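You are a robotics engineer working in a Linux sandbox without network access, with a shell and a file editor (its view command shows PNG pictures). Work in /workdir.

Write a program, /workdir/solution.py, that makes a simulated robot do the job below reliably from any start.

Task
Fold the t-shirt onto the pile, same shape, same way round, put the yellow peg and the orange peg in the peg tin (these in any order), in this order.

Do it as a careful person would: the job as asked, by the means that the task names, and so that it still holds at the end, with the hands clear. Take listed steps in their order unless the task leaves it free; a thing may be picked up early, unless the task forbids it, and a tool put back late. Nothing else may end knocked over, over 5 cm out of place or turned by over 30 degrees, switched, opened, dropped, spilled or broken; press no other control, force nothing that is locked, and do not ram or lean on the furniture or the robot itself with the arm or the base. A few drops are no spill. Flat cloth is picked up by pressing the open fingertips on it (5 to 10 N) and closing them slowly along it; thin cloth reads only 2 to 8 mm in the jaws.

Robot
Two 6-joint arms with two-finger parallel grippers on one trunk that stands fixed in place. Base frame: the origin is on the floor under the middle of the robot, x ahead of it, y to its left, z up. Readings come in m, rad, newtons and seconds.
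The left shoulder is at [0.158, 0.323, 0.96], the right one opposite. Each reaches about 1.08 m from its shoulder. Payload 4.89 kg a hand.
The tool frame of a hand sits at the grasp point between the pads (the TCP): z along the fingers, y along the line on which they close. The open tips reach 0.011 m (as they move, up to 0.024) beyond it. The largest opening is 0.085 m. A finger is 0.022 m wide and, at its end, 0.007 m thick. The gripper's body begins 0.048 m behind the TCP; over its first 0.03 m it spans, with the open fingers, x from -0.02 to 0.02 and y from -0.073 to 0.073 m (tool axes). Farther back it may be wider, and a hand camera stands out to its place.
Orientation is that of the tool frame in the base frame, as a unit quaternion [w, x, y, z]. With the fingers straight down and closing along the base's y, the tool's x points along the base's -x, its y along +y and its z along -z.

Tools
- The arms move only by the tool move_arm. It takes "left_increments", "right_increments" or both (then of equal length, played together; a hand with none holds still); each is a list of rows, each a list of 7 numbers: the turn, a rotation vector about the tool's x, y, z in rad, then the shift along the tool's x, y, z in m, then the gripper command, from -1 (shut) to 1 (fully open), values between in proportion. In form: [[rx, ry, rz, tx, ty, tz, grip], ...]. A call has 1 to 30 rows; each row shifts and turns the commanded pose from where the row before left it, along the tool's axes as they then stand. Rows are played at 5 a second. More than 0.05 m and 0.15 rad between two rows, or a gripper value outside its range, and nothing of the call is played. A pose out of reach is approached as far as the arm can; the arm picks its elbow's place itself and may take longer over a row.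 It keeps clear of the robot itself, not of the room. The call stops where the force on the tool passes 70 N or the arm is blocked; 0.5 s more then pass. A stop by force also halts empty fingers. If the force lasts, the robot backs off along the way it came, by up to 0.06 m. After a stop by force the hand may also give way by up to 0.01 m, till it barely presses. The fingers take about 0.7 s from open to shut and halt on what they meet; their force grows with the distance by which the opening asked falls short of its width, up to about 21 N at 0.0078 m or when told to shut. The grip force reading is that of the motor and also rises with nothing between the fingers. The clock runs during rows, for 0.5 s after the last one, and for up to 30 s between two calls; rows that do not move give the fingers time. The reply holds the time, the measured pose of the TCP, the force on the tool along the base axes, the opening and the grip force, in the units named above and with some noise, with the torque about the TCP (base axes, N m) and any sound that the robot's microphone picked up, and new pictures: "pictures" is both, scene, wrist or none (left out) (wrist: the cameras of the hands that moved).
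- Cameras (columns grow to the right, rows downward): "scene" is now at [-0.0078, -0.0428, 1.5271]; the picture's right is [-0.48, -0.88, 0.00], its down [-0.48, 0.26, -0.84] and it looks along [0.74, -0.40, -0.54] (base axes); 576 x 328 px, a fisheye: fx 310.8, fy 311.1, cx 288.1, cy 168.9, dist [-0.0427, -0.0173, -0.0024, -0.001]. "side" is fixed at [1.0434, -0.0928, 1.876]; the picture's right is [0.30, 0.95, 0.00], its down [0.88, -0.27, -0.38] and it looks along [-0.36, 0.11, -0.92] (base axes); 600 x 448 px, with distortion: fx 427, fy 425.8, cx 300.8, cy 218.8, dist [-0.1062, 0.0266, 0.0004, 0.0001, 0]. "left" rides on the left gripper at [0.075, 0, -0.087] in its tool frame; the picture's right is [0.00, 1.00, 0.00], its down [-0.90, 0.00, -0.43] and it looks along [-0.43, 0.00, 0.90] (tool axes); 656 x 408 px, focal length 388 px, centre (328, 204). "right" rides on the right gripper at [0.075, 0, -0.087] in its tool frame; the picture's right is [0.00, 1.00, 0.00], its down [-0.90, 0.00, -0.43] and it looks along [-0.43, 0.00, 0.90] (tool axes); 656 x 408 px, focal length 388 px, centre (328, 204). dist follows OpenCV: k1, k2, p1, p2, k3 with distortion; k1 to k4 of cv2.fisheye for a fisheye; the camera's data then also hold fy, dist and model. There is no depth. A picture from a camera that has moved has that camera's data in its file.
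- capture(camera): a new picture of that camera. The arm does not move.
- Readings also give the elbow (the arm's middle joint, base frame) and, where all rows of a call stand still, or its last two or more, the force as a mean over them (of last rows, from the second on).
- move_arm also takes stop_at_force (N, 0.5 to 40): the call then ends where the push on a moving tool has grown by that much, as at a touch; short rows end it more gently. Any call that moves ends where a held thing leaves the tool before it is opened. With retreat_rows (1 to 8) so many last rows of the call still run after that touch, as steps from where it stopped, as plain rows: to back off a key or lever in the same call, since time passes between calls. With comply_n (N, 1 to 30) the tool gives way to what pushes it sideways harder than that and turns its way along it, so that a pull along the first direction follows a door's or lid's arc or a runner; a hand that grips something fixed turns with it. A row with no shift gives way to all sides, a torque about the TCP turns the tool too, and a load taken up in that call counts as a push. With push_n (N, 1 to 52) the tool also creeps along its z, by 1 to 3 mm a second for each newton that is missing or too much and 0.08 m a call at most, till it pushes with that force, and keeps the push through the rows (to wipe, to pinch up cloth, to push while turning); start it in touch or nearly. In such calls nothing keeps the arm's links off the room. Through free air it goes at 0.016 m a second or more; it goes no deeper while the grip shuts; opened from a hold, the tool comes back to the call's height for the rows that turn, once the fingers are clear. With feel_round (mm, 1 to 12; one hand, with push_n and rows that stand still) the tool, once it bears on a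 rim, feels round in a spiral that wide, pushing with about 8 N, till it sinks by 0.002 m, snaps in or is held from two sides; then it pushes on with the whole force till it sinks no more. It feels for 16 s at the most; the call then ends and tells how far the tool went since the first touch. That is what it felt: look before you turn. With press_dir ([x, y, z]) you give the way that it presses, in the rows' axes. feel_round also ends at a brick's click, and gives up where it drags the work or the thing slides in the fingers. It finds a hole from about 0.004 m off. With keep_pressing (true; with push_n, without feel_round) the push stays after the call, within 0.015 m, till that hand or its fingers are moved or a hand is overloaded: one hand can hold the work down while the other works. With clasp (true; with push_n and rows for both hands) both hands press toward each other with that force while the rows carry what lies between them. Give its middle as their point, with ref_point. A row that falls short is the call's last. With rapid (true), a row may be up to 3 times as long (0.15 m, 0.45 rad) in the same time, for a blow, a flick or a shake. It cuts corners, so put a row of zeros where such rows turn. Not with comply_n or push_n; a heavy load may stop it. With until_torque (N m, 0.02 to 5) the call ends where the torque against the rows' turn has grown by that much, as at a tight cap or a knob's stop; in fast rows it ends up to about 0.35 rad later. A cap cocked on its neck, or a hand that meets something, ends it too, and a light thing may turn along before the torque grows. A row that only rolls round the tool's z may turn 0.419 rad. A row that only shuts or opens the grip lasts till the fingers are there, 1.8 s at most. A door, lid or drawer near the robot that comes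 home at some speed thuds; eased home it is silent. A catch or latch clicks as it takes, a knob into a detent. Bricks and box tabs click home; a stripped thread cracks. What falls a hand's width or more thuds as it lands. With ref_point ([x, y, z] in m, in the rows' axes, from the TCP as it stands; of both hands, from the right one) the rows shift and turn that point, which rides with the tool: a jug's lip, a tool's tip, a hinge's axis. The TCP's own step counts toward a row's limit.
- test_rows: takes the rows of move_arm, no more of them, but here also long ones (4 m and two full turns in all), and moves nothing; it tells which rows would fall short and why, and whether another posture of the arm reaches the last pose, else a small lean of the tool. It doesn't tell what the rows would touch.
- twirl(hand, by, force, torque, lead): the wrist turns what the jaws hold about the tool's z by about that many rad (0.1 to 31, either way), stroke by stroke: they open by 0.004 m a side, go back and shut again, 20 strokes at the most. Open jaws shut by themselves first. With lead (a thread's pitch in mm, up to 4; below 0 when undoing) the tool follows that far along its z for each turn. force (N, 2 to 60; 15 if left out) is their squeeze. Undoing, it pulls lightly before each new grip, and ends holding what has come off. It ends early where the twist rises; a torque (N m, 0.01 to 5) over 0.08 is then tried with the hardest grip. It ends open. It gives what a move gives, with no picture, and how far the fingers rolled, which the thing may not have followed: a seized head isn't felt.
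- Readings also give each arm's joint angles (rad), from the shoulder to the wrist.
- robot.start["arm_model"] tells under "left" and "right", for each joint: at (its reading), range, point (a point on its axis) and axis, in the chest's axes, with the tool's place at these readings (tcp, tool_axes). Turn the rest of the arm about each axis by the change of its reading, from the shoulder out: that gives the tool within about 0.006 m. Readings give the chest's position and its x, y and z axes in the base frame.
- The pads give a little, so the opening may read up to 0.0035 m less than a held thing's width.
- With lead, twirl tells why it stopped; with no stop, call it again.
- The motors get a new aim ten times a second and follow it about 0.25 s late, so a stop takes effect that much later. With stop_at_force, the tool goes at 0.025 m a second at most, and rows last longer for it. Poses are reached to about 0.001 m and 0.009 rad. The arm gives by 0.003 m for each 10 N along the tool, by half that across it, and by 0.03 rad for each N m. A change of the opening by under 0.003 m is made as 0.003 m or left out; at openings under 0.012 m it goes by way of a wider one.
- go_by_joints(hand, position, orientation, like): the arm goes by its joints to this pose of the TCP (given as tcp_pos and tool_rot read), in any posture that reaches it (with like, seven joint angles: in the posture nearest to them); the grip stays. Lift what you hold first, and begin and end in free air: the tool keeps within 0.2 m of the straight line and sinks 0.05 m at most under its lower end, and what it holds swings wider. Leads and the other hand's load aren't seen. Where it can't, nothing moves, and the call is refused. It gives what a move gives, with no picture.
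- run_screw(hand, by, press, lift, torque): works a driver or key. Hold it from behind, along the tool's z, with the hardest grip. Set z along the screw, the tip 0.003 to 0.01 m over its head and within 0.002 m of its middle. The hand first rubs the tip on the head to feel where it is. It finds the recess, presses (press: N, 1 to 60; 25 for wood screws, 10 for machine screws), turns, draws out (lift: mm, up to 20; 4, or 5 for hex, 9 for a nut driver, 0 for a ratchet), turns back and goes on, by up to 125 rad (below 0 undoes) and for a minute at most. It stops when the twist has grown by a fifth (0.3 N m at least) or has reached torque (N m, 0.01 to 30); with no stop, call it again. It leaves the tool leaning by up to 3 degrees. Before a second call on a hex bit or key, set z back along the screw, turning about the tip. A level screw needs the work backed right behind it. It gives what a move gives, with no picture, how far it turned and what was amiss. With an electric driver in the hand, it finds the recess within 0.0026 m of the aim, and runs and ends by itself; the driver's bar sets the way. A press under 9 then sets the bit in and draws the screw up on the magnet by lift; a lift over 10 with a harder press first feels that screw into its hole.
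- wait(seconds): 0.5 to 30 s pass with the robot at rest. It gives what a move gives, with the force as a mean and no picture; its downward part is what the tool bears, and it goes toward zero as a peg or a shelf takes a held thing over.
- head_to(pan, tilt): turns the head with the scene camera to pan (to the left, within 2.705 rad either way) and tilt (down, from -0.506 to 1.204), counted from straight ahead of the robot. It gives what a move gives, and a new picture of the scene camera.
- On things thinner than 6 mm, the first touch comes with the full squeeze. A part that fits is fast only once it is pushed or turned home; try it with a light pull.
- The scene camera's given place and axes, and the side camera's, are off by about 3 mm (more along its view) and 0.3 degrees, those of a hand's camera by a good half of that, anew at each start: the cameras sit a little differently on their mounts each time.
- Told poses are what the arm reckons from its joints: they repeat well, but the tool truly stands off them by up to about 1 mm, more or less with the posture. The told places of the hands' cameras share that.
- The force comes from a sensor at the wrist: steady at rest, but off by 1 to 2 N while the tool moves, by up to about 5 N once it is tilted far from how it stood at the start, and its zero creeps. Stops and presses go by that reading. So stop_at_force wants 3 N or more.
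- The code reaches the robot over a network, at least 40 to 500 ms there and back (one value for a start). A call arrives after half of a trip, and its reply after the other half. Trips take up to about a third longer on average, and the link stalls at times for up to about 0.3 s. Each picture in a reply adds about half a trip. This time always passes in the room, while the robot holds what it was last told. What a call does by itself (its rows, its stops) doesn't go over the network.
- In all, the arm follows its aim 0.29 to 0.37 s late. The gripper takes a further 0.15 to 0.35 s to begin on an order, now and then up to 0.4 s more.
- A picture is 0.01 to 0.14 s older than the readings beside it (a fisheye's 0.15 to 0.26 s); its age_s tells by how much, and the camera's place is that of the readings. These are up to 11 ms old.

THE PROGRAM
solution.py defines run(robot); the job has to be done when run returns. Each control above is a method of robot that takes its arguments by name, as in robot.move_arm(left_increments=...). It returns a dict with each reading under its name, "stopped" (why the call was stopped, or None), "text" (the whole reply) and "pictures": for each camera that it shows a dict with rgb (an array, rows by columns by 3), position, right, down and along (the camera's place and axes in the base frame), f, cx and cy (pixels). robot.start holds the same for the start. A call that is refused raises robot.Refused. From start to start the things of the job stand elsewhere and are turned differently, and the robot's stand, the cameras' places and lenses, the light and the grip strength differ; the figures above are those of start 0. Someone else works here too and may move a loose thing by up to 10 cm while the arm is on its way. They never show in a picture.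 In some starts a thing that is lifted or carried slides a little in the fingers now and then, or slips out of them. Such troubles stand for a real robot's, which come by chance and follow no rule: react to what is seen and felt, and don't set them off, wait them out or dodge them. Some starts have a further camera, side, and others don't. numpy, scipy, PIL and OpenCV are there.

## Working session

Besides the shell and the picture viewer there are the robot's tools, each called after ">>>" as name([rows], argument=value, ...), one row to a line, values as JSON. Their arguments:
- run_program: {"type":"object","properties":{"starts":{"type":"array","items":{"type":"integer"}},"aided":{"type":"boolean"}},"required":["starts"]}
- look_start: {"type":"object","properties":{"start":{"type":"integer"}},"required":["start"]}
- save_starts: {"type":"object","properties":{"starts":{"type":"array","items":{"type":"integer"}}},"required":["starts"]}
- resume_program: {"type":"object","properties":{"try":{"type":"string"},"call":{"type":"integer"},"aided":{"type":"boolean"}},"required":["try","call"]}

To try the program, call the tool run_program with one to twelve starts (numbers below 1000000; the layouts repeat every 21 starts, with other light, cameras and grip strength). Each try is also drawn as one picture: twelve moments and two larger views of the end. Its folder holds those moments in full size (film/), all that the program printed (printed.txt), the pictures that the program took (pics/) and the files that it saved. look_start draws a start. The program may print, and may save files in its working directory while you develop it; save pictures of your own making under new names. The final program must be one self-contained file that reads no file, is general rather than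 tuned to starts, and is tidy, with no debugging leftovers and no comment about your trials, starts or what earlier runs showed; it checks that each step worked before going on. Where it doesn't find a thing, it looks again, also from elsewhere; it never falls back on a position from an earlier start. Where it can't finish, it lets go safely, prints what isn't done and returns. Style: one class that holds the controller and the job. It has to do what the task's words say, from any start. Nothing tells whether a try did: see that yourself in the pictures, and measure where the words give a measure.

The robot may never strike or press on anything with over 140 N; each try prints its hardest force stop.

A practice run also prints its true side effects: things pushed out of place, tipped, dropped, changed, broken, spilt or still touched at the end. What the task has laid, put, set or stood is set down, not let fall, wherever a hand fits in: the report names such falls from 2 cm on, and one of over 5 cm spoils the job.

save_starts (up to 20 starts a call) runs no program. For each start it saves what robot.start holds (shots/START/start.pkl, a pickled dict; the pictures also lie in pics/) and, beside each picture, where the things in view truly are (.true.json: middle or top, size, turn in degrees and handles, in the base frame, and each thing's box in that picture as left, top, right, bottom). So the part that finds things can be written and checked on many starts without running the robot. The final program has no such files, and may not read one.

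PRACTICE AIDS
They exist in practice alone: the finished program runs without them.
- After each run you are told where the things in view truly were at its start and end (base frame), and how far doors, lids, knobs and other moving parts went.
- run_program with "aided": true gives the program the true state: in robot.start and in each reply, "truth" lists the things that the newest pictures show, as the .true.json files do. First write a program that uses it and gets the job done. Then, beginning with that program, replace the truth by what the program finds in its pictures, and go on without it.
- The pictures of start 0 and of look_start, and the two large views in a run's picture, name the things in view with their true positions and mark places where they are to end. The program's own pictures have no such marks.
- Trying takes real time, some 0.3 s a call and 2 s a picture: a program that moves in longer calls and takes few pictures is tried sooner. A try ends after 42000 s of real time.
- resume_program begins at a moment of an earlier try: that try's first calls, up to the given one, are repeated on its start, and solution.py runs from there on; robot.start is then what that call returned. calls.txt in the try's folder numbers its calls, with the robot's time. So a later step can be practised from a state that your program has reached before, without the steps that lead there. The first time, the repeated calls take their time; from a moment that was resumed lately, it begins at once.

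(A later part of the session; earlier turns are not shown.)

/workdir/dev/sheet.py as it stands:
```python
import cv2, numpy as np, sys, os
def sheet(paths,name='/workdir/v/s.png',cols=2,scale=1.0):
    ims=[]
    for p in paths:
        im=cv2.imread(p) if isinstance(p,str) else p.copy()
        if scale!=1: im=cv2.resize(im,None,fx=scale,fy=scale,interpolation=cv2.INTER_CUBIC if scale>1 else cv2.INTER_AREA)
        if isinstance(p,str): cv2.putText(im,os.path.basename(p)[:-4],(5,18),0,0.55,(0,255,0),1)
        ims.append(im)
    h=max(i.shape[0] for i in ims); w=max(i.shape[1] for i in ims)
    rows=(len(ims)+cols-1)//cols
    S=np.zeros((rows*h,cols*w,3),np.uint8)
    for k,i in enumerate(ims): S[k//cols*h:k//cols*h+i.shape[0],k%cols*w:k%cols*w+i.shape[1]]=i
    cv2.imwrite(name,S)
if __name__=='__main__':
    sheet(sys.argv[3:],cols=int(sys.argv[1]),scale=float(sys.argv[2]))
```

View /workdir/v/s.png

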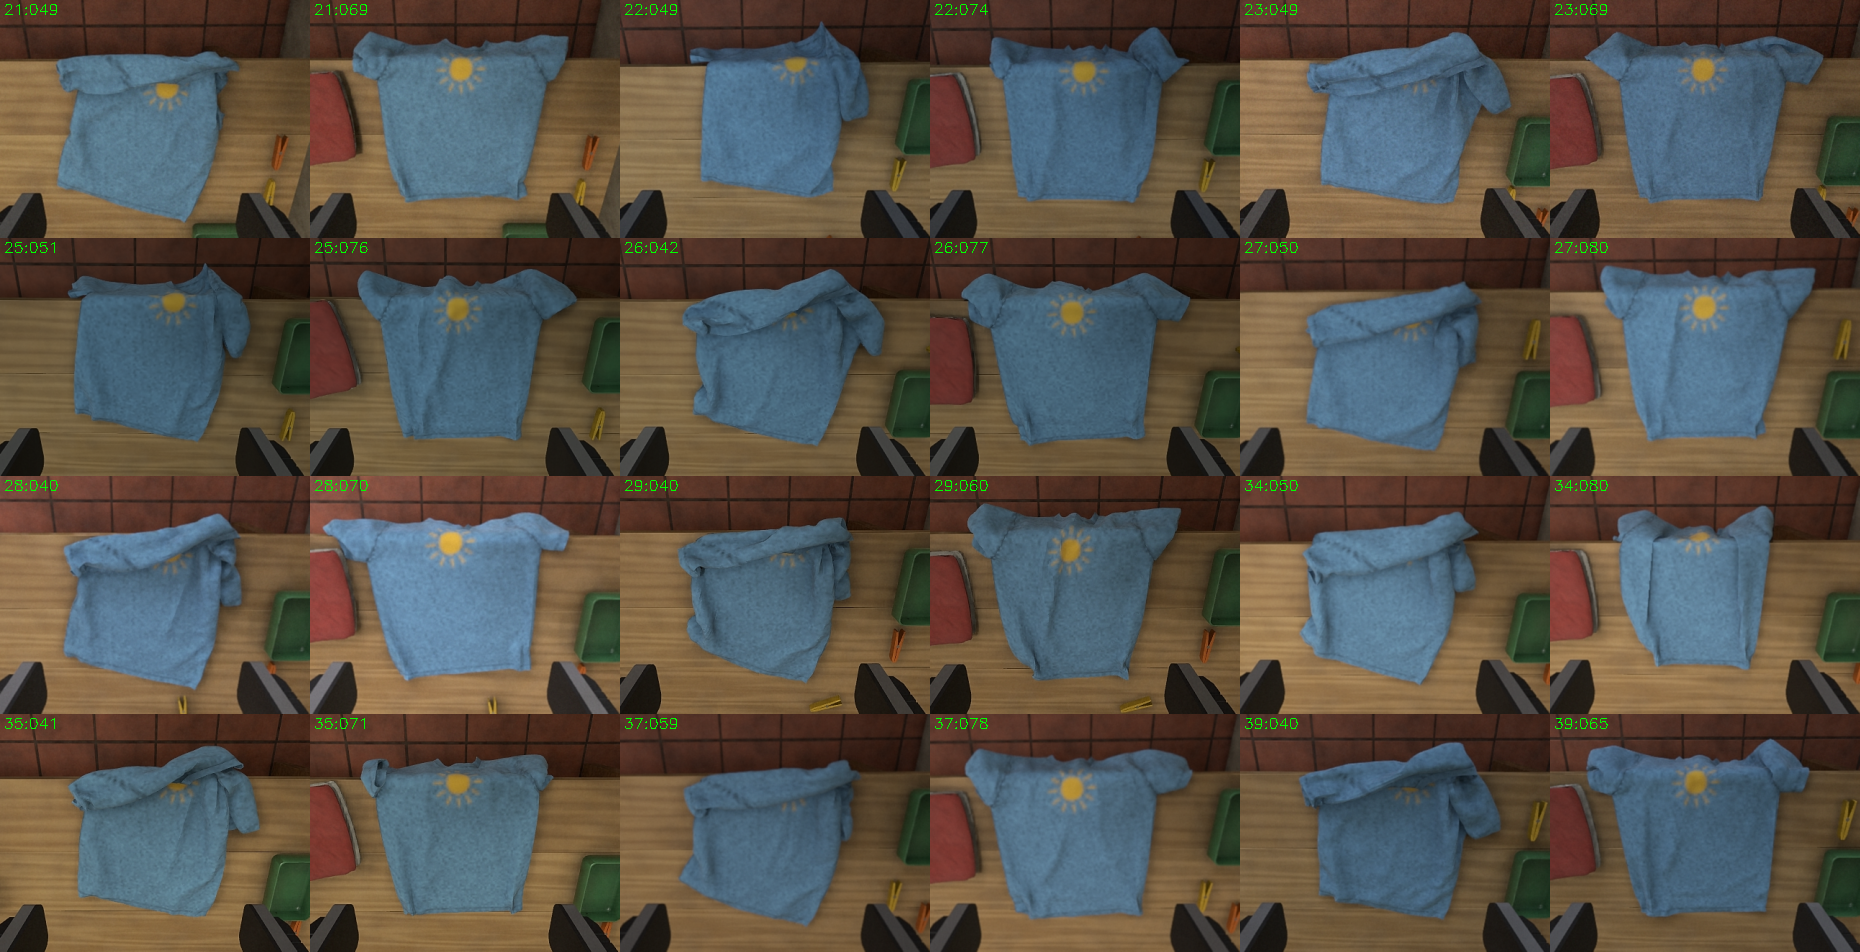

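```bash
cd /workdir; cat src/main.py
```

```text
"""Fold a crumpled t-shirt onto its pile, then put two pegs in the peg tin.

Places are complex numbers in the table's frame: the real part is the depth from
the table's near edge, the imaginary part runs to the left along that edge.
Heights are counted from the table top.
"""
from collections import namedtuple

import cv2
import numpy as np
from scipy.spatial.transform import Rotation

# A pose of the fingertips. `lean` is the way the fingers point, as long as their angle from upright.
Pose = namedtuple("Pose", "at height yaw lean width")
Place = namedtuple("Place", "at yaw")

HANDS = ("left", "right")
SIDE = {"left": 1, "right": -1}
DEG = np.pi / 180
DOWN = np.diag([-1.0, 1.0, -1.0])
FULL_OPENING = 0.085
USUAL_TABLE_HEIGHT = 0.74
FRONT_FACE = 0.016  # seen from the head, the table's front face adds this much to its top
UPRIGHT_REACH = 0.915
CORNERS = np.array([1 + 1j, -1 + 1j, -1 - 1j, 1 - 1j])
PEGS = ("yellow peg", "orange peg")
HALF_WIDTH = 0.088  # of the folded shirt
REACH_IN = 0.085
PINCH_LINE = 0.068  # this far from the pile's middle, both fingers still bear on it

# Colours as (log red/green, log blue/green), counted from the colour of the table's wood.
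COLOURS = {
    "wood": lambda r, b: (abs(r) < 0.11) & (abs(b) < 0.13),
    "shirt": lambda r, b: (b - r > 0.8) & (b > 0.3),
    "print": lambda r, b: (b < 0.15) & (r > -0.3),
    "pile": lambda r, b: (r > 0.22) & (b > 0.14),
    "tin": lambda r, b: (r < -0.36) & (b < 0.2),
    "yellow peg": lambda r, b: (b < -0.4) & (r < 0.24) & (r > -0.3),
    "orange peg": lambda r, b: (r > 0.3) & (b < -0.1),
}
# The height at which a thing's outline is seen, and the least area and greatest radius of that outline.
OUTLINES = {
    "shirt": (0.006, 0.012, 0.35),
    "pile": (0.03, 0.028, 0.2),
    "tin": (0.036, 0.008, 0.125),
    "yellow peg": (0.011, 0.0003, 0.065),
    "orange peg": (0.011, 0.0003, 0.065),
}


class LaundryRobot:
    def __init__(self, robot):
        self.robot = robot
        self.readings = dict(robot.start)
        self.table_z = USUAL_TABLE_HEIGHT
        self.origin, self.inward = 0j, 1 + 0j
        self.table_ends = (0.0, 0.0)
        self.places = {}
        self.aim = {}
        self.picture = None
        self.read_aims()

    # ------------------------------------------------------------------ geometry

    @staticmethod
    def unit(angle):
        return np.exp(1j * angle)

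    @staticmethod
    def wrap(angle, about=0.0, period=2 * np.pi):
        return about + (angle - about + period / 2) % period - period / 2

    @staticmethod
    def tip_length(width):
        """How far the fingertips reach beyond the TCP at this opening."""
        return np.sqrt(0.0572 ** 2 - max(width / 2 - 0.005, 0) ** 2) - 0.0332

    @staticmethod
    def distance_to_line(points, start, end):
        along = np.clip(((points - start) / (end - start + 1e-9)).real, 0, 1)
        return abs(points - start - along * (end - start))

    @staticmethod
    def rectangle(points):
        """The smallest rectangle round the points: its Place (yaw along its length) and size."""
        (x, y), (a, b), angle = cv2.minAreaRect(np.c_[points.real, points.imag].astype(np.float32))
        return Place(complex(x, y), angle * DEG + (a < b) * np.pi / 2), complex(max(a, b), min(a, b))

    def to_base(self, at, height):
        flat = self.origin + np.asarray(at) * self.inward
        return np.stack([flat.real, flat.imag, np.broadcast_to(self.table_z + height, flat.shape)], -1)

    def to_table(self, point):
        return (complex(point[0], point[1]) - self.origin) / self.inward

    def shoulder(self, hand):
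        return self.to_table(self.robot.start["arm_model"][hand]["point"][0])

    def heading(self, hand, at):
        return np.angle(at - self.shoulder(hand))

    def tool_frame(self, pose):
        """The TCP and the tool's axes in the base frame."""
        lean = pose.lean * self.inward
        axes = (Rotation.from_rotvec([lean.imag, -lean.real, 0])
                * Rotation.from_rotvec([0, 0, pose.yaw + np.angle(self.inward)])).as_matrix() @ DOWN
        return self.to_base(pose.at, pose.height) - self.tip_length(pose.width) * axes[:, 2], axes

    def measured_pose(self, hand, width, about):
        w, x, y, z = self.readings[hand + "_tool_rot"]
        axes = Rotation.from_quat([x, y, z, w]).as_matrix()
        tip = np.array(self.readings[hand + "_tcp_pos"]) + self.tip_length(width) * axes[:, 2]
        lean = np.arccos(np.clip(-axes[2, 2], -1, 1)) * self.unit(np.arctan2(axes[1, 2], axes[0, 2]))
        upright = Rotation.from_rotvec([-lean.imag, lean.real, 0]).as_matrix() @ axes @ DOWN
        yaw = np.arctan2(upright[1, 0], upright[0, 0]) - np.angle(self.inward)
        return Pose(self.to_table(tip), tip[2] - self.table_z, self.wrap(yaw, about), lean / self.inward, width)

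    def spare_reach(self, hand, pose):
        """How much farther the arm could stretch in this pose."""
        tcp, axes = self.tool_frame(pose)
        shoulder = np.add(self.robot.start["arm_model"][hand]["point"][0], self.robot.start["chest position"])
        wrist = tcp - 0.242 * axes[:, 2] - shoulder
        pan = np.arctan2(wrist[1], wrist[0]) + SIDE[hand] * np.arcsin(min(0.134 / np.hypot(*wrist[:2]), 1))
        across = np.array([-np.sin(pan), np.cos(pan), 0])
        link = np.cross(axes[:, 2], across)
        return 0.817 - np.linalg.norm(wrist - 0.1 * link / np.linalg.norm(link) + SIDE[hand] * 0.134 * across)

    def in_reach(self, hand, pose):
        """The pose, leaned away from the shoulder as far as the arm needs to get there."""
        step = 2 * DEG * self.unit(self.heading(hand, pose.at))
        while self.spare_reach(hand, pose) < 0.01 and abs(pose.lean) < 75 * DEG:
            pose = pose._replace(lean=pose.lean + step)
        return pose

    def level_in_reach(self, hand, pose):
        """The pose brought into reach, first by the lean that keeps both fingertips level."""
        step = 2 * DEG * self.unit(self.wrap(pose.yaw, self.heading(hand, pose.at), np.pi))
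        while self.spare_reach(hand, pose) < 0.01 and abs(pose.lean + step) < 38 * DEG:
            pose = pose._replace(lean=pose.lean + step)
        return self.in_reach(hand, pose)

    def grip_pose(self, hand, at, yaw, width, play=0.0, most_lean=42):
        """A pose with both fingertips level, as upright and as near this yaw as reach allows, or None."""
        heading = self.heading(hand, at)
        turns = np.arange(-play, play + 1, 5)
        options = sorted(((lean, turn) for lean in range(0, most_lean + 1, 3) for turn in turns),
                         key=lambda option: option[0] + 0.7 * abs(option[1]))
        for lean, turn in options:
            way = self.wrap(yaw + turn * DEG, heading, np.pi)
            pose = Pose(at, 0.0, way, lean * DEG * self.unit(way), width)
            if self.spare_reach(hand, pose) > 0.01:
                return pose
        return None

    # ------------------------------------------------------------------ motion

    def call(self, control, **arguments):
        reply = getattr(self.robot, control)(**arguments)
        self.readings.update(reply)
        return reply

    def read_aims(self):
        for hand in HANDS:
            width = min(self.readings[hand + "_opening"], FULL_OPENING)
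            self.aim[hand] = self.measured_pose(hand, width, 0.0)

    def force(self, hand):
        return np.array(self.readings[hand + "_ft_force"])

    def opening(self, hand):
        return self.readings[hand + "_opening"]

    def move(self, *steps, **options):
        """Play the steps and return the last reply.

        A step maps hands to poses; "stride" is its longest row (m), "rows" their least number.
        """
        hands = [hand for hand in HANDS if any(hand in step for step in steps)]
        rows = {hand: [] for hand in hands}
        for step in steps:
            goals = {hand: step.get(hand, self.aim[hand]) for hand in hands}
            stride, count = step.get("stride", 0.048), step.get("rows", 1)
            for hand, goal in goals.items():
                start = self.aim[hand]
                shift = np.linalg.norm(self.tool_frame(goal)[0] - self.tool_frame(start)[0])
                turn = np.hypot(goal.yaw - start.yaw, abs(goal.lean - start.lean))
                count = max(count, int(np.ceil(max(shift / stride, turn / (2.9 * max(stride, 0.048))))))
            for hand, goal in goals.items():
                rows[hand] += self.rows_between(self.aim[hand], goal, count)
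                self.aim[hand] = goal
        for first in range(0, len(rows[hands[0]]), 30):
            part = {hand + "_increments": rows[hand][first:first + 30] for hand in hands}
            table = np.concatenate(list(part.values()))
            rapid = (np.linalg.norm(table[:, :3], axis=1).max() > 0.149
                     or np.linalg.norm(table[:, 3:6], axis=1).max() > 0.0499)
            reply = self.call("move_arm", **part, **options, **({"rapid": True} if rapid else {}))
            if reply["stopped"]:
                break
        for hand in hands:
            aim = self.aim[hand]
            miss = np.linalg.norm(self.tool_frame(aim)[0] - self.readings[hand + "_tcp_pos"])
            if reply["stopped"] or miss > 0.012:
                self.aim[hand] = self.measured_pose(hand, aim.width, aim.yaw)
        return reply

    def rows_between(self, start, goal, count):
        rows = []
        tcp, axes = self.tool_frame(start)
        for index in range(1, count + 1):
            pose = Pose(*(a + (b - a) * index / count for a, b in zip(start, goal)))
            next_tcp, next_axes = self.tool_frame(pose)
            row = [*Rotation.from_matrix(axes.T @ next_axes).as_rotvec(), *(axes.T @ (next_tcp - tcp)),
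                   np.clip(2 * pose.width / FULL_OPENING - 1, -1, 1)]
            rows.append([float(value) for value in row])
            tcp, axes = next_tcp, next_axes
        return rows

    def raised(self, hand, pose, height):
        return self.in_reach(hand, pose._replace(height=height))

    def rest_pose(self, hand):
        return Pose(self.shoulder(hand) + 0.4, 0.3, 0.0, 0j, FULL_OPENING)

    def travel(self, goals, clearance=0.12):
        """Steps that take hands to these poses, up and over whatever lies on the table."""
        up = {hand: self.raised(hand, self.aim[hand], clearance)
              for hand in goals if self.aim[hand].height < clearance - 0.01}
        over = {hand: self.raised(hand, goal, max(goal.height, clearance)) for hand, goal in goals.items()}
        steps = [{**up, "stride": 0.07}] if up else []
        steps.append({**over, "stride": 0.12})
        if any(goal.height < clearance for goal in goals.values()):
            steps.append({**goals, "stride": 0.06})
        return steps

    def rest(self):
        self.move(*self.travel({hand: self.rest_pose(hand) for hand in HANDS}))

    def with_other_resting(self, hand, pose):
        return {**{other: self.rest_pose(other) for other in HANDS}, hand: pose}

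    def touch(self, hand, at, expected):
        """Feel for the height of a surface."""
        pose = self.in_reach(hand, Pose(at, expected + 0.03, self.heading(hand, at), 0j, 0.0))
        self.move(*self.travel(self.with_other_resting(hand, pose), expected + 0.12), {"rows": 2})
        if not self.move({hand: pose._replace(height=expected - 0.04)}, stop_at_force=5)["stopped"]:
            raise RuntimeError("felt no surface where one was expected")
        return self.aim[hand].height - 0.011 * np.sin(abs(pose.lean))

    # ------------------------------------------------------------------ vision

    @staticmethod
    def project(camera, points):
        ray = (points - camera["position"]) @ np.array([camera["right"], camera["down"], camera["along"]]).T
        flat = (ray[..., 0] + 1j * ray[..., 1]) / np.maximum(ray[..., 2], 1e-3)
        if camera.get("model") == "fisheye":
            angle = np.minimum(np.arctan(abs(flat)), 1.3)
            flat = flat / (abs(flat) + 1e-9) * angle * np.polyval([*camera["dist"][::-1], 1], angle ** 2)
        return (camera["f"] * flat.real + camera["cx"],
                camera.get("fy", camera["f"]) * flat.imag + camera["cy"])

    @staticmethod
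    def tints(picture):
        """Log red/green, log blue/green and log brightness of each pixel, counted from the wood's."""
        logs = np.log(cv2.GaussianBlur(picture["rgb"].astype(np.float32), (0, 0), 0.6) + 4)
        tints = np.dstack([logs[..., 0] - logs[..., 1], logs[..., 2] - logs[..., 1], logs[..., 1]])
        lit = tints[tints[..., 2] > 3.5]
        counts, reds, blues = np.histogram2d(lit[:, 0], lit[:, 1], [40, 50], [[0.05, 0.45], [-0.7, -0.2]])
        counts = cv2.GaussianBlur(counts, (0, 0), 2)
        peaks = (counts == cv2.dilate(counts, np.ones((7, 7)))) & (counts >= 0.12 * counts.max())
        yellowest = blues[:-1] < blues[peaks.any(axis=0).argmax()] + 0.12
        red, blue = np.unravel_index((counts * yellowest).argmax(), counts.shape)
        wood = lit[(abs(lit[:, 0] - reds[red]) < 0.06) & (abs(lit[:, 1] - blues[blue]) < 0.06)]
        return tints - (np.median(wood, axis=0) if len(wood) > 500 else np.float32([0.22, -0.39, 4.6]))

    def top_view(self, picture, centre, half, height, step):
        """A grid of places round the centre, and the tints that the picture shows there at this height."""
        if "tints" not in picture:
            picture["tints"] = self.tints(picture)
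        ticks = np.arange(-half, half, step)
        grid = centre + ticks[:, None] + 1j * ticks[None, :]
        columns, rows = self.project(picture, self.to_base(grid, height))
        return grid, cv2.remap(picture["tints"], columns.astype(np.float32), rows.astype(np.float32),
                               cv2.INTER_LINEAR, borderValue=(0, 0, -9))

    @staticmethod
    def coloured(view, name, darkest=-1.7):
        return COLOURS[name](view[..., 0], view[..., 1]) & (view[..., 2] > darkest)

    @staticmethod
    def morph(mask, operation, size):
        kernel = cv2.getStructuringElement(cv2.MORPH_ELLIPSE, (size, size))
        return cv2.morphologyEx(mask.astype(np.uint8), operation, kernel) > 0

    @staticmethod
    def patches(mask):
        """The mask's patches with their holes filled, largest first."""
        contours, _ = cv2.findContours(mask.astype(np.uint8), cv2.RETR_EXTERNAL, cv2.CHAIN_APPROX_NONE)
        return [cv2.drawContours(np.zeros(mask.shape, np.uint8), [contour], 0, 1, -1) > 0
                for contour in sorted(contours, key=cv2.contourArea, reverse=True)[:6]]

    def on_table(self, at, margin=0.0):
        return ((at.real > margin) & (at.real < 0.7 - margin)
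                & (at.imag > self.table_ends[0] + margin) & (at.imag < self.table_ends[1] - margin))

    def outline(self, picture, name, centre, half, step, whole=True):
        """The places that a thing covers, or None; unless `whole`, a part of it may be hidden."""
        height, area, radius = OUTLINES[name]
< truncated lines 309-647 >
...07) for lean in (25, 15, 30, 5, -5, -15, -25)]
            return next((pose for pose in poses if self.spare_reach("right", pose) > 0.008),
                        max(poses, key=lambda pose: self.spare_reach("right", pose)))

        self.move(*self.travel({"right": pusher(track[0], 0.025)}, 0.13), {"rows": 1})
        self.move(*({"right": pusher(place, 0.0)} for place in track), {"rows": 1}, {"right": pusher(goal, 0.025)})
        self.pile = goal

    def slide_pile(self, goal, loaded, left_limit):
        for attempt in range(7):
            slack = 1 + 0.4 * max(attempt - 2, 0)
            if abs(self.pile.at - goal.at) < 0.016 * slack and abs(self.pile.yaw - goal.yaw) < 7 * DEG * slack:
                return
            self.push_pile(self.next_push(goal, loaded, left_limit), loaded)
            self.see_pile(loaded)
        raise RuntimeError("the pile would not go where it should")

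    def plan_work(self):
        """Choose where the pile will stand, as far right as the left hand can work, and the shirt will lie."""
        lines = np.arange(*self.table_ends, 0.005)
        stretch = np.maximum(*(abs(corner + 1j * lines - self.shoulder("left"))
                               for corner in (0.18 + 0.075j, -0.01 - 0.12j)))
        line = min(lines[stretch < max(0.985, stretch.min() + 0.02)].min(), self.table_ends[1] - 0.56)
        self.pile_spot = Place(complex(0.11, line), -np.pi / 2)
        self.shirt_line = line + 0.32

    # ------------------------------------------------------------------ the shirt

    def holds_cloth(self, hand):
        return self.opening(hand) > 0.0012

    def pinch(self, grips, floor=0.0, taut=False):
        """Press the open fingertips on the cloth and close them, till both hands hold some.

        On cloth that lies taut, the hands draw together by as much as their fingers gather between them.
        """
        middle = np.mean([pose.at for pose in grips.values()])
        grips = {hand: self.level_in_reach(hand, pose._replace(height=floor + 0.05)) for hand, pose in grips.items()}

        def at(height, gathered=0.0, shut=False):
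            poses = {}
            for hand, pose in grips.items():
                inward = np.angle(middle - pose.at)
                slack = taut * gathered * pose.width / 2 * abs(np.sin(inward - pose.yaw)) * self.unit(inward)
                poses[hand] = pose._replace(at=pose.at + slack, width=0.0 if shut else pose.width,
                                            height=floor + height + 0.011 * np.sin(abs(pose.lean)))
            return poses

        approach = self.travel(at(0.05), floor + 0.1)
        for depth in (0.0005, 0.0015, 0.0025):
            self.move(*approach, at(0.008), {**at(-depth), "rows": 2}, *[at(-depth, 0.4)] * taut,
                      {**at(-depth, 1, True), "rows": 4}, {"rows": 3})
            grips = {hand: pose._replace(at=pose.at + 0.008 * self.unit(np.angle(middle - pose.at)))
                     for hand, pose in grips.items() if not self.holds_cloth(hand)}
            if not grips:
                return
            approach = [at(0.03, 1, True), {**at(0.03), "rows": 2}]
        raise RuntimeError("the fingers got no hold of the shirt")

    def let_go(self, away, opening=0.035):
        """Open the hands and draw them off the cloth, each by its shift."""
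        opened = {hand: self.aim[hand]._replace(width=opening, height=self.aim[hand].height + 0.003) for hand in away}
        self.move({**opened, "rows": 2}, {"rows": 1},
                  {hand: self.raised(hand, pose._replace(at=pose.at + away[hand]), pose.height + 0.07)
                   for hand, pose in opened.items()})

    def spread_shirt(self):
        """Lift the heap by the two ends of its longest span and lay it out toward the table's edge."""
        points = self.inspect("shirt")
        way = max(self.unit(np.arange(0, 180, 2) * DEG), key=lambda way: np.ptp((points / way).real))
        along = (points / way).real
        ends = {"left": points[along > along.max() - 0.031].mean(), "right": points[along < along.min() + 0.031].mean()}
        grips = {hand: self.grip_pose(hand, ends[hand], np.angle(way) + twist * DEG, 0.05, play=40)
                 for hand, twist in (("left", 160), ("right", 70))}
        if None in grips.values():
            raise RuntimeError("the shirt is out of reach")
        self.pinch(grips)
        self.lay_out()

    def lay_out(self):
        """Swing the hanging shirt out over the table and draw it down toward the edge."""
        def hang(depth, height, slope=0.016, skew=0, stride=0.048):
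            poses = {hand: Pose(complex(depth, self.shirt_line) + 0.13j * side * self.unit(skew * DEG),
                                height - side * slope, -side * 70 * DEG, 40 * DEG * self.unit(-side * 70 * DEG), 0.0)
                     for hand, side in SIDE.items()}
            return {**{hand: self.in_reach(hand, pose) for hand, pose in poses.items()}, "stride": stride}

        far = next((depth for depth in np.arange(0.28, 0.2, -0.01)
                    if abs(hang(depth, 0.43)["right"].lean) < 62 * DEG), 0.2)
        self.move({**{hand: self.raised(hand, self.aim[hand], 0.15) for hand in HANDS}, "stride": 0.08},
                  hang(0.1, 0.4, stride=0.08), hang(far - 0.28, 0.46, stride=0.08), {"rows": 1})
        self.move(hang(far, 0.43, stride=0.14), hang(far - 0.05, 0.26, stride=0.12), hang(0.09, 0.1, 0.008, 6, 0.07),
                  hang(0.02, 0.022, 0, 11))
        self.let_go({hand: 0.05j * side for hand, side in SIDE.items()}, 0.04)

    def see_spread_shirt(self):
        """A grid of places on the table, and those of them that the shirt and its print cover."""
        at = complex(0.15, self.shirt_line - 0.02)
        picture = self.look_at(self.nearer_hand(at), at, 0.42, way=0.0)
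        grid, view = self.top_view(picture, at, 0.33, 0.004, 0.0015)
        cloth = self.patches(self.morph(self.coloured(view, "shirt") & (grid.real > -0.04), cv2.MORPH_CLOSE, 7))
        if not cloth or cloth[0].sum() * 0.0015 ** 2 < 0.035:
            raise RuntimeError("the shirt does not lie spread out")
        return grid, cloth[0], self.print_in(view, cloth[0])

    def print_in(self, view, cloth):
        """The disc in the middle of the shirt's print."""
        mask = self.morph(self.coloured(view, "print") & cloth, cv2.MORPH_OPEN, 7)
        return (self.patches(mask) + [mask])[0]

    def straighten_shirt(self):
        """Hang the shirt by its hem, so that its chest unrolls, and draw it back up over the table's edge."""
        grid, cloth, _ = self.see_spread_shirt()
        inner = grid[self.morph(cloth, cv2.MORPH_ERODE, 35)]
        corners = {hand: inner[np.argmax((inner / self.unit(side * 42 * DEG)).real)] for hand, side in SIDE.items()}
        grips = {hand: self.grip_pose(hand, at, 0.0, 0.035, play=45) for hand, at in corners.items()}
        if None in grips.values():
            raise RuntimeError("the shirt's hem is out of reach")
        self.pinch(grips, taut=True)
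        span = self.aim["left"].at - self.aim["right"].at
        start = self.aim["right"].at + span / 2

        def hang(middle, height, line=1j, stride=0.048):
            poses = {hand: Pose(middle + side * abs(span) / 2 * line, height,
                                grips[hand].yaw + np.angle(line / span), 0j, 0.0) for hand, side in SIDE.items()}
            return {**{hand: self.in_reach(hand, pose) for hand, pose in poses.items()}, "stride": stride}

        def at(depth):
            return complex(depth, self.shirt_line)

        far = next((depth for depth in np.arange(0.27, 0.22, -0.005)
                    if all(abs(hang(at(depth), 0.02)[hand].lean) < 46 * DEG for hand in HANDS)), 0.22)
        self.move(hang(start - 0.02, 0.08, span / abs(span)), hang(at(0.1), 0.33, stride=0.07),
                  hang(at(-0.05), 0.46, stride=0.06), {"rows": 2})
        self.move(hang(at(-0.05), 0.27, stride=0.06), hang(at(0.06), 0.16), hang(at(far - 0.06), 0.04),
                  hang(at(far), 0.012))
        self.let_go({hand: 0.02j * side for hand, side in SIDE.items()})

    def waist(self):
        """The line on which the spread shirt is to be halved: its ends, and the print's offset from its middle."""
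        grid, cloth, disc = self.see_spread_shirt()
        if disc.sum() < 60:
            raise RuntimeError("the shirt does not lie face up")
        points, centre = grid[cloth], grid[disc].mean()
        lateral = np.median(points.imag[points.real > 0.12]) + np.arange(-0.09, 0.091, 0.01)
        hem = np.array([points.real[abs(points.imag - line) < 0.002].max(initial=0) for line in lateral])
        pairs = np.triu_indices(len(lateral), 5)
        slope = np.median(np.subtract.outer(hem, hem)[pairs] / np.subtract.outer(lateral, lateral)[pairs])
        down = self.unit(-np.arctan(slope))
        hem_middle = complex(np.median(hem - slope * (lateral - lateral.mean())), lateral.mean())
        middle = hem_middle - 0.19 * down
        local = (points - middle) / down
        ends = {}
        for hand, side in SIDE.items():
            half = min((side * local.imag)[abs(local.real - ahead) < 0.003].max(initial=0) + 0.15 * ahead
                       for ahead in np.arange(0, 0.061, 0.01))
            ends[hand] = middle + 1j * side * (half - 0.022) * down
        self.sun_to_waist = (centre - (ends["left"] + ends["right"]) / 2) / down
        return ends, ((centre - (ends["left"] + ends["right"]) / 2) / down).imag

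    def halve_onto_pile(self):
        """Lift the shirt by its waist and lay it on the pile, the hem half under the chest."""
        ends, offset = self.waist()
        span = ends["left"] - ends["right"]
        grips = {hand: Pose(at, 0.0, np.angle(-span), 0j, 0.035) for hand, at in ends.items()}
        grips = {hand: pose._replace(yaw=self.wrap(pose.yaw, -np.pi / 2)) for hand, pose in grips.items()}
        self.pinch(grips)
        collar = self.unit(self.pile.yaw)

        def hold(middle, line, height, lean=0j):
            return {hand: self.in_reach(hand, Pose(middle + side * (abs(span) / 2 + 0.001) * self.unit(line), height,
                                                   self.wrap(line - np.pi, -np.pi / 4), lean, 0.0))
                    for hand, side in SIDE.items()}

        def over_pile(ahead, height, lean):
            return hold(self.pile.at + (ahead + 1j * (offset + PINCH_LINE - 0.004 - HALF_WIDTH)) * collar, self.pile.yaw - np.pi / 2,
                        self.pile_height + height, lean * DEG * collar)

        middle = (ends["left"] + ends["right"]) / 2
        first, last = np.angle(span), self.wrap(self.pile.yaw - np.pi / 2, np.pi)
        self.move(hold(middle, first, 0.12), *(
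            hold(middle + (self.pile.at - middle) * max(part - 0.25, 0), first + (last - first) * (part - 0.25), 0.31)
            for part in (0.25, 0.5, 0.75, 1.0)), over_pile(0.085, 0.265, 0), {"rows": 2})
        self.move(over_pile(0.105, 0.215, 5), over_pile(-0.015, 0.1, 20), over_pile(-0.113, 0.02, 30))
        self.let_go({hand: -0.04 * collar for hand in HANDS})

    def tuck(self, side, line, end):
        """Lift one side of the halved shirt by this fold line, and lay it down with its flap underneath.

        The line, and the end to which the shirt is then drawn by it, count outward from the pile's middle.
        """
        collar = self.unit(self.pile.yaw)
        outward = 1j * side * collar
        spots = {"right": (0.06, 0.15), "left": (-0.082, 0.11)}

        def hands(inward, part, height, width=0.0, line=line):
            return {hand: Pose(self.pile.at + ahead * collar + (line - inward * lift / 0.15) * outward,
                               self.pile_height + part * lift + height,
                               self.pile.yaw + (np.pi if hand == "right" else 0),
                               SIDE[hand] * (28 if hand == "left" else 8) * DEG * collar, width)
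                    for hand, (ahead, lift) in spots.items()}

        def reached(*arguments):
            return {hand: self.level_in_reach(hand, pose) for hand, pose in hands(*arguments).items()}

        self.pinch(hands(0, 0, 0, 0.035), self.pile_height)
        self.move(reached(0.35 * REACH_IN, 0.5, 0), reached(REACH_IN, 1, 0), {"rows": 2}, reached(0.88 * REACH_IN, 0.7, 0),
                  reached(0.41 * REACH_IN, 0.25, 0.005), reached(0.005, 0, 0.024),
                  {**reached(0, 0, 0.02, 0.0, end), "stride": 0.02})
        self.let_go({hand: 0.03 * outward for hand in HANDS})

    def print_offset(self):
        """How far the print lies to the left of the pile's middle, as seen toward the collar."""
        picture = self.look_at("right", self.pile.at, 0.3, way=self.pile.yaw + np.pi)
        grid, view = self.top_view(picture, self.pile.at, 0.25, self.pile_height + 0.015, 0.0015)
        cloth = self.patches(self.morph(self.coloured(view, "shirt"), cv2.MORPH_CLOSE, 7))
        disc = self.print_in(view, cloth[0]) if cloth else np.zeros(1)
        if disc.sum() < 60:
            raise RuntimeError("the shirt does not lie face up on the pile")
        return ((grid[disc].mean() - self.pile.at) / self.unit(self.pile.yaw)).imag

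    def tuck_sides(self):
        """Fold both sides under. The fingers need the pile beneath them, so each side is drawn there first."""
        middle = self.print_offset()
        line = min(middle + HALF_WIDTH, PINCH_LINE + 0.003)
        half = line - middle
        self.tuck(1, line, half + HALF_WIDTH - PINCH_LINE + 0.004)
        middle = self.print_offset()
        line = min(HALF_WIDTH - middle, PINCH_LINE + 0.003)
        self.tuck(-1, line, (half + line + middle) / 2)

    def packet_place(self):
        at = self.pile.at
        picture = self.look_at("right", at, 0.33)
        grid, view = self.top_view(picture, at, 0.25, self.pile_height + 0.005, 0.0015)
        cover = self.coloured(view, "shirt") | self.coloured(view, "pile") & self.on_table(grid, 0.02)
        return self.rectangle(grid[self.patches(self.morph(cover, cv2.MORPH_OPEN, 7))[0]])[0]

    def fold_shirt(self):
        self.spread_shirt()
        self.straighten_shirt()
        self.see_pile(False)
        self.pile_home = self.pile
        self.slide_pile(self.pile_spot, False, self.shirt_line - 0.18)
        self.halve_onto_pile()
        self.tuck_sides()
        at, yaw = self.packet_place()
        self.packet_offset = Place((at - self.pile.at) / self.unit(self.pile.yaw),
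                                   self.wrap(yaw - self.pile.yaw, 0, np.pi / 2))
        self.slide_pile(self.pile_home, True, self.shirt_line)

    # ------------------------------------------------------------------ the job

    def do_job(self):
        self.survey()
        self.plan_work()
        self.measure_pile()
        self.make_room()
        self.fold_shirt()
        self.slide_tin(self.tin_home)
        self.put_pegs_in_tin()
        self.rest()


def run(robot):
    LaundryRobot(robot).do_job()
```

```bash
cd /workdir; cat dev/r3.py; cat dev/log.py; cat dev/build.sh; cat dev/stage.py; ls runs | tail -30; nproc
```

```text
class Try(Dev):
    film=False
    def call(s,control,**k):
        if s.film and control=='move_arm': k['pictures']='scene'
        return super().call(control,**k)
    def move(s,*st,**k):
        r=super().move(*st,**k)
        if r['stopped'] and s.film: s.snap('left','right','side'); raise RuntimeError('stopped')
        return r
    def look_at(s,*a,**k):
        f=s.film; s.film=False; p=super().look_at(*a,**k); s.film=f; return p
    def spread_shirt(s):
        s.log('>> spots',s.pile_spot,s.shirt_line); s.film=True; super().spread_shirt(); s.log('>> spread',s.true('shirt')); s.snap('side')
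    def straighten_shirt(s): super().straighten_shirt(); s.log('>> straight',s.true('shirt')); s.snap('side'); s.film=False
    def waist(s):
        e,o=super().waist(); s.log('>> waist',np.array(list(e.values())),f'{s.sun_to_waist:.3f}',s.true('shirt')); s.film=True; return e,o
    def halve_onto_pile(s): super().halve_onto_pile(); s.log('>> halved',s.true('shirt')); s.snap('side')
    def print_offset(s): o=super().print_offset(); s.log(f'>> print {o:.3f}'); return o
    def tuck(s,*a): super().tuck(*a); s.log('>> tucked',np.array(a),s.true('shirt')); s.snap('side')
    def tuck_sides(s):
        super().tuck_sides(); s.print_offset(); s.look_at('right',s.pile.at,0.3,way=s.pile.yaw+np.pi/2); s.log(f'>> final pile {s.pile.at:.4f} {s.pile.yaw:.4f} {s.origin:.4f} {s.inward:.4f}'); s.film=False
    def packet_place(s):
        p=super().packet_place(); s.log(f'>> packet {p.at:.3f} {p.yaw/DEG:.0f}',s.true('shirt'),'| pile',s.true('pile')); return p
VA,VB,VC,VD=(0.088,0.085),(0.08,0.085),(0.072,0.05),(0.08,0.06)
VAR={21:VA,22:VB,23:VC,25:VD,26:VA,27:VB,28:VC,29:VD,34:VA,35:VB,37:VC,39:VD}
def run(robot):
    global HALF_WIDTH,REACH_IN
    try:
        t=Try(robot); HALF_WIDTH,REACH_IN=VAR.get(t.key(),VB); print('>> var',t.key(),HALF_WIDTH,REACH_IN); t.do_job()
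    except Exception: print(_tb.format_exc())
    print(' '*3000)


import time as _time, sys as _sys, traceback as _tb
np.set_printoptions(precision=3, suppress=True, linewidth=200)
class Dev(LaundryRobot):
    truth = {}
    def __init__(s, robot):
        s.t0 = _time.time(); s.n = 0; super().__init__(robot); s.note(robot.start)
    def log(s, *a): print(f"[{s.n} {s.readings['time_s']:.1f}|{_time.time()-s.t0:.0f}]", *a, flush=True)
    def note(s, r):
        for t in r.get('truth') or []: s.truth[t['name']] = t
    def true(s, name):
        key = {'tin': 'peg tin', 'shirt': 'sky', 'pile': 'red'}.get(name, name)
        for k, t in s.truth.items():
            if key in k and 'goal' not in k:
                return f"true {s.to_table(t.get('centre', t.get('top'))):.3f} {t.get('yaw', 0) - np.angle(s.inward) / DEG:.0f}" + (
                    ' corners ' + ' '.join(f'{s.to_table(c):.3f}' for c in t['own_corners']) + f" neck {s.to_table(t['neck']):.3f} top {t.get('top_z')}" if 'own_corners' in t else '')
        return ''
    def call(s, control, **k):
        r = super().call(control, **k); s.n += 1; s.note(r)
        f = _sys._getframe(1); names = []
        while f and len(names) < 3:
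            if f.f_code.co_name not in ('move', 'call', '<lambda>', '<genexpr>'): names.append(f.f_code.co_name)
            f = f.f_back
        hs = [h for h in HANDS if h + '_increments' in k]
        s.log(control, '<'.join(names), len(k[hs[0] + '_increments']) if hs else k.get('camera', ''), 'R' if k.get('rapid') else '',
              *[f"{h[0]}: {s.measured_pose(h, s.aim[h].width, 0).at:.3f} z{s.measured_pose(h, s.aim[h].width, 0).height:.3f} F{s.force(h)} o{s.opening(h)}" for h in hs])
        for l in r['text'].split('\n'):
            if not l.startswith(('time_s', 'left_', 'right_', 'chest', 'head pan', 'left joints', 'right joints', 'taken')): print('   !', l[:250])
        return r
    def snap(s, *cams):
        for c in cams:
            try: s.call('capture', camera=c)
            except s.robot.Refused: pass
    def survey(s):
        super().survey(); s.log('>> table', s.origin, np.angle(s.inward) / DEG, np.array(s.table_ends))
        for n, p in s.places.items(): s.log('>> survey', n, f'{p:.3f}', s.true(n))
    def peg_place(s, name):
        p = super().peg_place(name); s.log('>>', name, f'{p.at:.3f} {p.yaw/DEG:.0f}', s.true(name)); return p
    def tin_place(s):
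        p, size = super().tin_place(); s.log('>> tin', f'{p.at:.3f} {p.yaw/DEG:.0f} size {size:.3f}', s.true('tin')); return p, size
    def lies_in_tin(s, *a):
        x = super().lies_in_tin(*a); s.log('>> in tin', a[0], x, s.true(a[0])); return x
    def measure_pile(s):
        super().measure_pile(); s.log('>> pile', f'{s.pile.at:.3f} {s.pile.yaw/DEG:.1f} size {s.pile_size:.3f} h {s.pile_height:.4f}', s.true('pile'))
    def see_pile(s, loaded):
        super().see_pile(loaded); s.log('>> see pile', f'{s.pile.at:.3f} {s.pile.yaw/DEG:.1f}', s.true('pile'))
    def push_pile(s, goal, loaded):
        d = s.push_contact(Place(*map(np.array, s.pile)), Place(*map(np.array, goal)))
        s.log(f'>> push {s.pile.at:.3f} {s.pile.yaw/DEG:.0f} -> {goal.at:.3f} {goal.yaw/DEG:.0f} diff {d[2]:.2f} dir {np.angle(d[0])/DEG:.0f}'); super().push_pile(goal, loaded)
    def move_peg(s, n, p, g, **k):
        x = super().move_peg(n, p, g, **k); s.log(f'>> moved {n} {p.at:.3f} -> {g.at:.3f}', x); return x
    def key(s): return KEY[min(KEY, key=lambda k: np.linalg.norm(np.subtract(k, s.robot.start['left_tcp_pos'])))]
#!/bin/bash
cd /workdir; python - <<'P' > /tmp/key.py
import pickle
print('KEY=',{tuple(pickle.load(open(f'shots/{n}/start.pkl','rb'))['left_tcp_pos']):n for n in range(40)})
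P
cat src/main.py dev/log.py /tmp/key.py dev/$1 > solution.py; python -c "import solution; print(len(solution.KEY))"
"""stage.py batch pattern index cols scale [starts]: the pictures taken by the index-th capture whose log line matches"""
import sys,glob,re,os; sys.path.insert(0,'/workdir/dev')
from sheet import sheet; import cv2
def caps(d):
    """(log line, following text, file) for each wrist/side capture"""
    L=open(d+'/printed.txt').read().split('\n'); out=[]; idx={}
    files={c:sorted(glob.glob(f'{d}/pics/*_{c}.png'))[1:] for c in('left','right','side')}
    for i,l in enumerate(L):
        m=re.match(r'\[\d+ \S+\] capture \S+ (left|right|side)',l)
        if m:
            k=idx.get(m[1],0); idx[m[1]]=k+1
            if k<len(files[m[1]]): out.append((l,L[i+1],files[m[1]][k]))
    return out
if __name__=='__main__':
    b,pat,ks,cols,sc=sys.argv[1:6]; ims=[]
    ds=[f'/workdir/runs/{b}_start{n}' for n in sys.argv[6:]] or sorted(glob.glob(f'/workdir/runs/{b}_*'))
    for d in ds:
        c=[x for x in caps(d) if re.search(pat,x[0])]
        for k in map(int,ks.split(',')):
            if -len(c)<=k<len(c):
                im=cv2.imread(c[k][2]); cr=os.environ.get('CROP')
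                if cr: x0,y0,x1,y1=map(int,cr.split(',')); im=im[y0:y1,x0:x1]
                im=cv2.resize(im,None,fx=float(sc),fy=float(sc),interpolation=cv2.INTER_AREA if float(sc)<1 else cv2.INTER_CUBIC)
                cv2.putText(im,d.split('start')[-1]+':'+c[k][2].split('/')[-1][:3],(3,14),0,0.5,(0,255,0),1); ims.append(im)
    sheet(ims,cols=int(cols))
008_start14
008_start17
008_start19
008_start3
008_start8
008_start9
009_start0
009_start1
009_start11
009_start13
009_start14
009_start16
009_start19
009_start20
009_start3
009_start4
009_start8
009_start9
010_start21
010_start22
010_start23
010_start25
010_start26
010_start27
010_start28
010_start29
010_start34
010_start35
010_start37
010_start39
2
```

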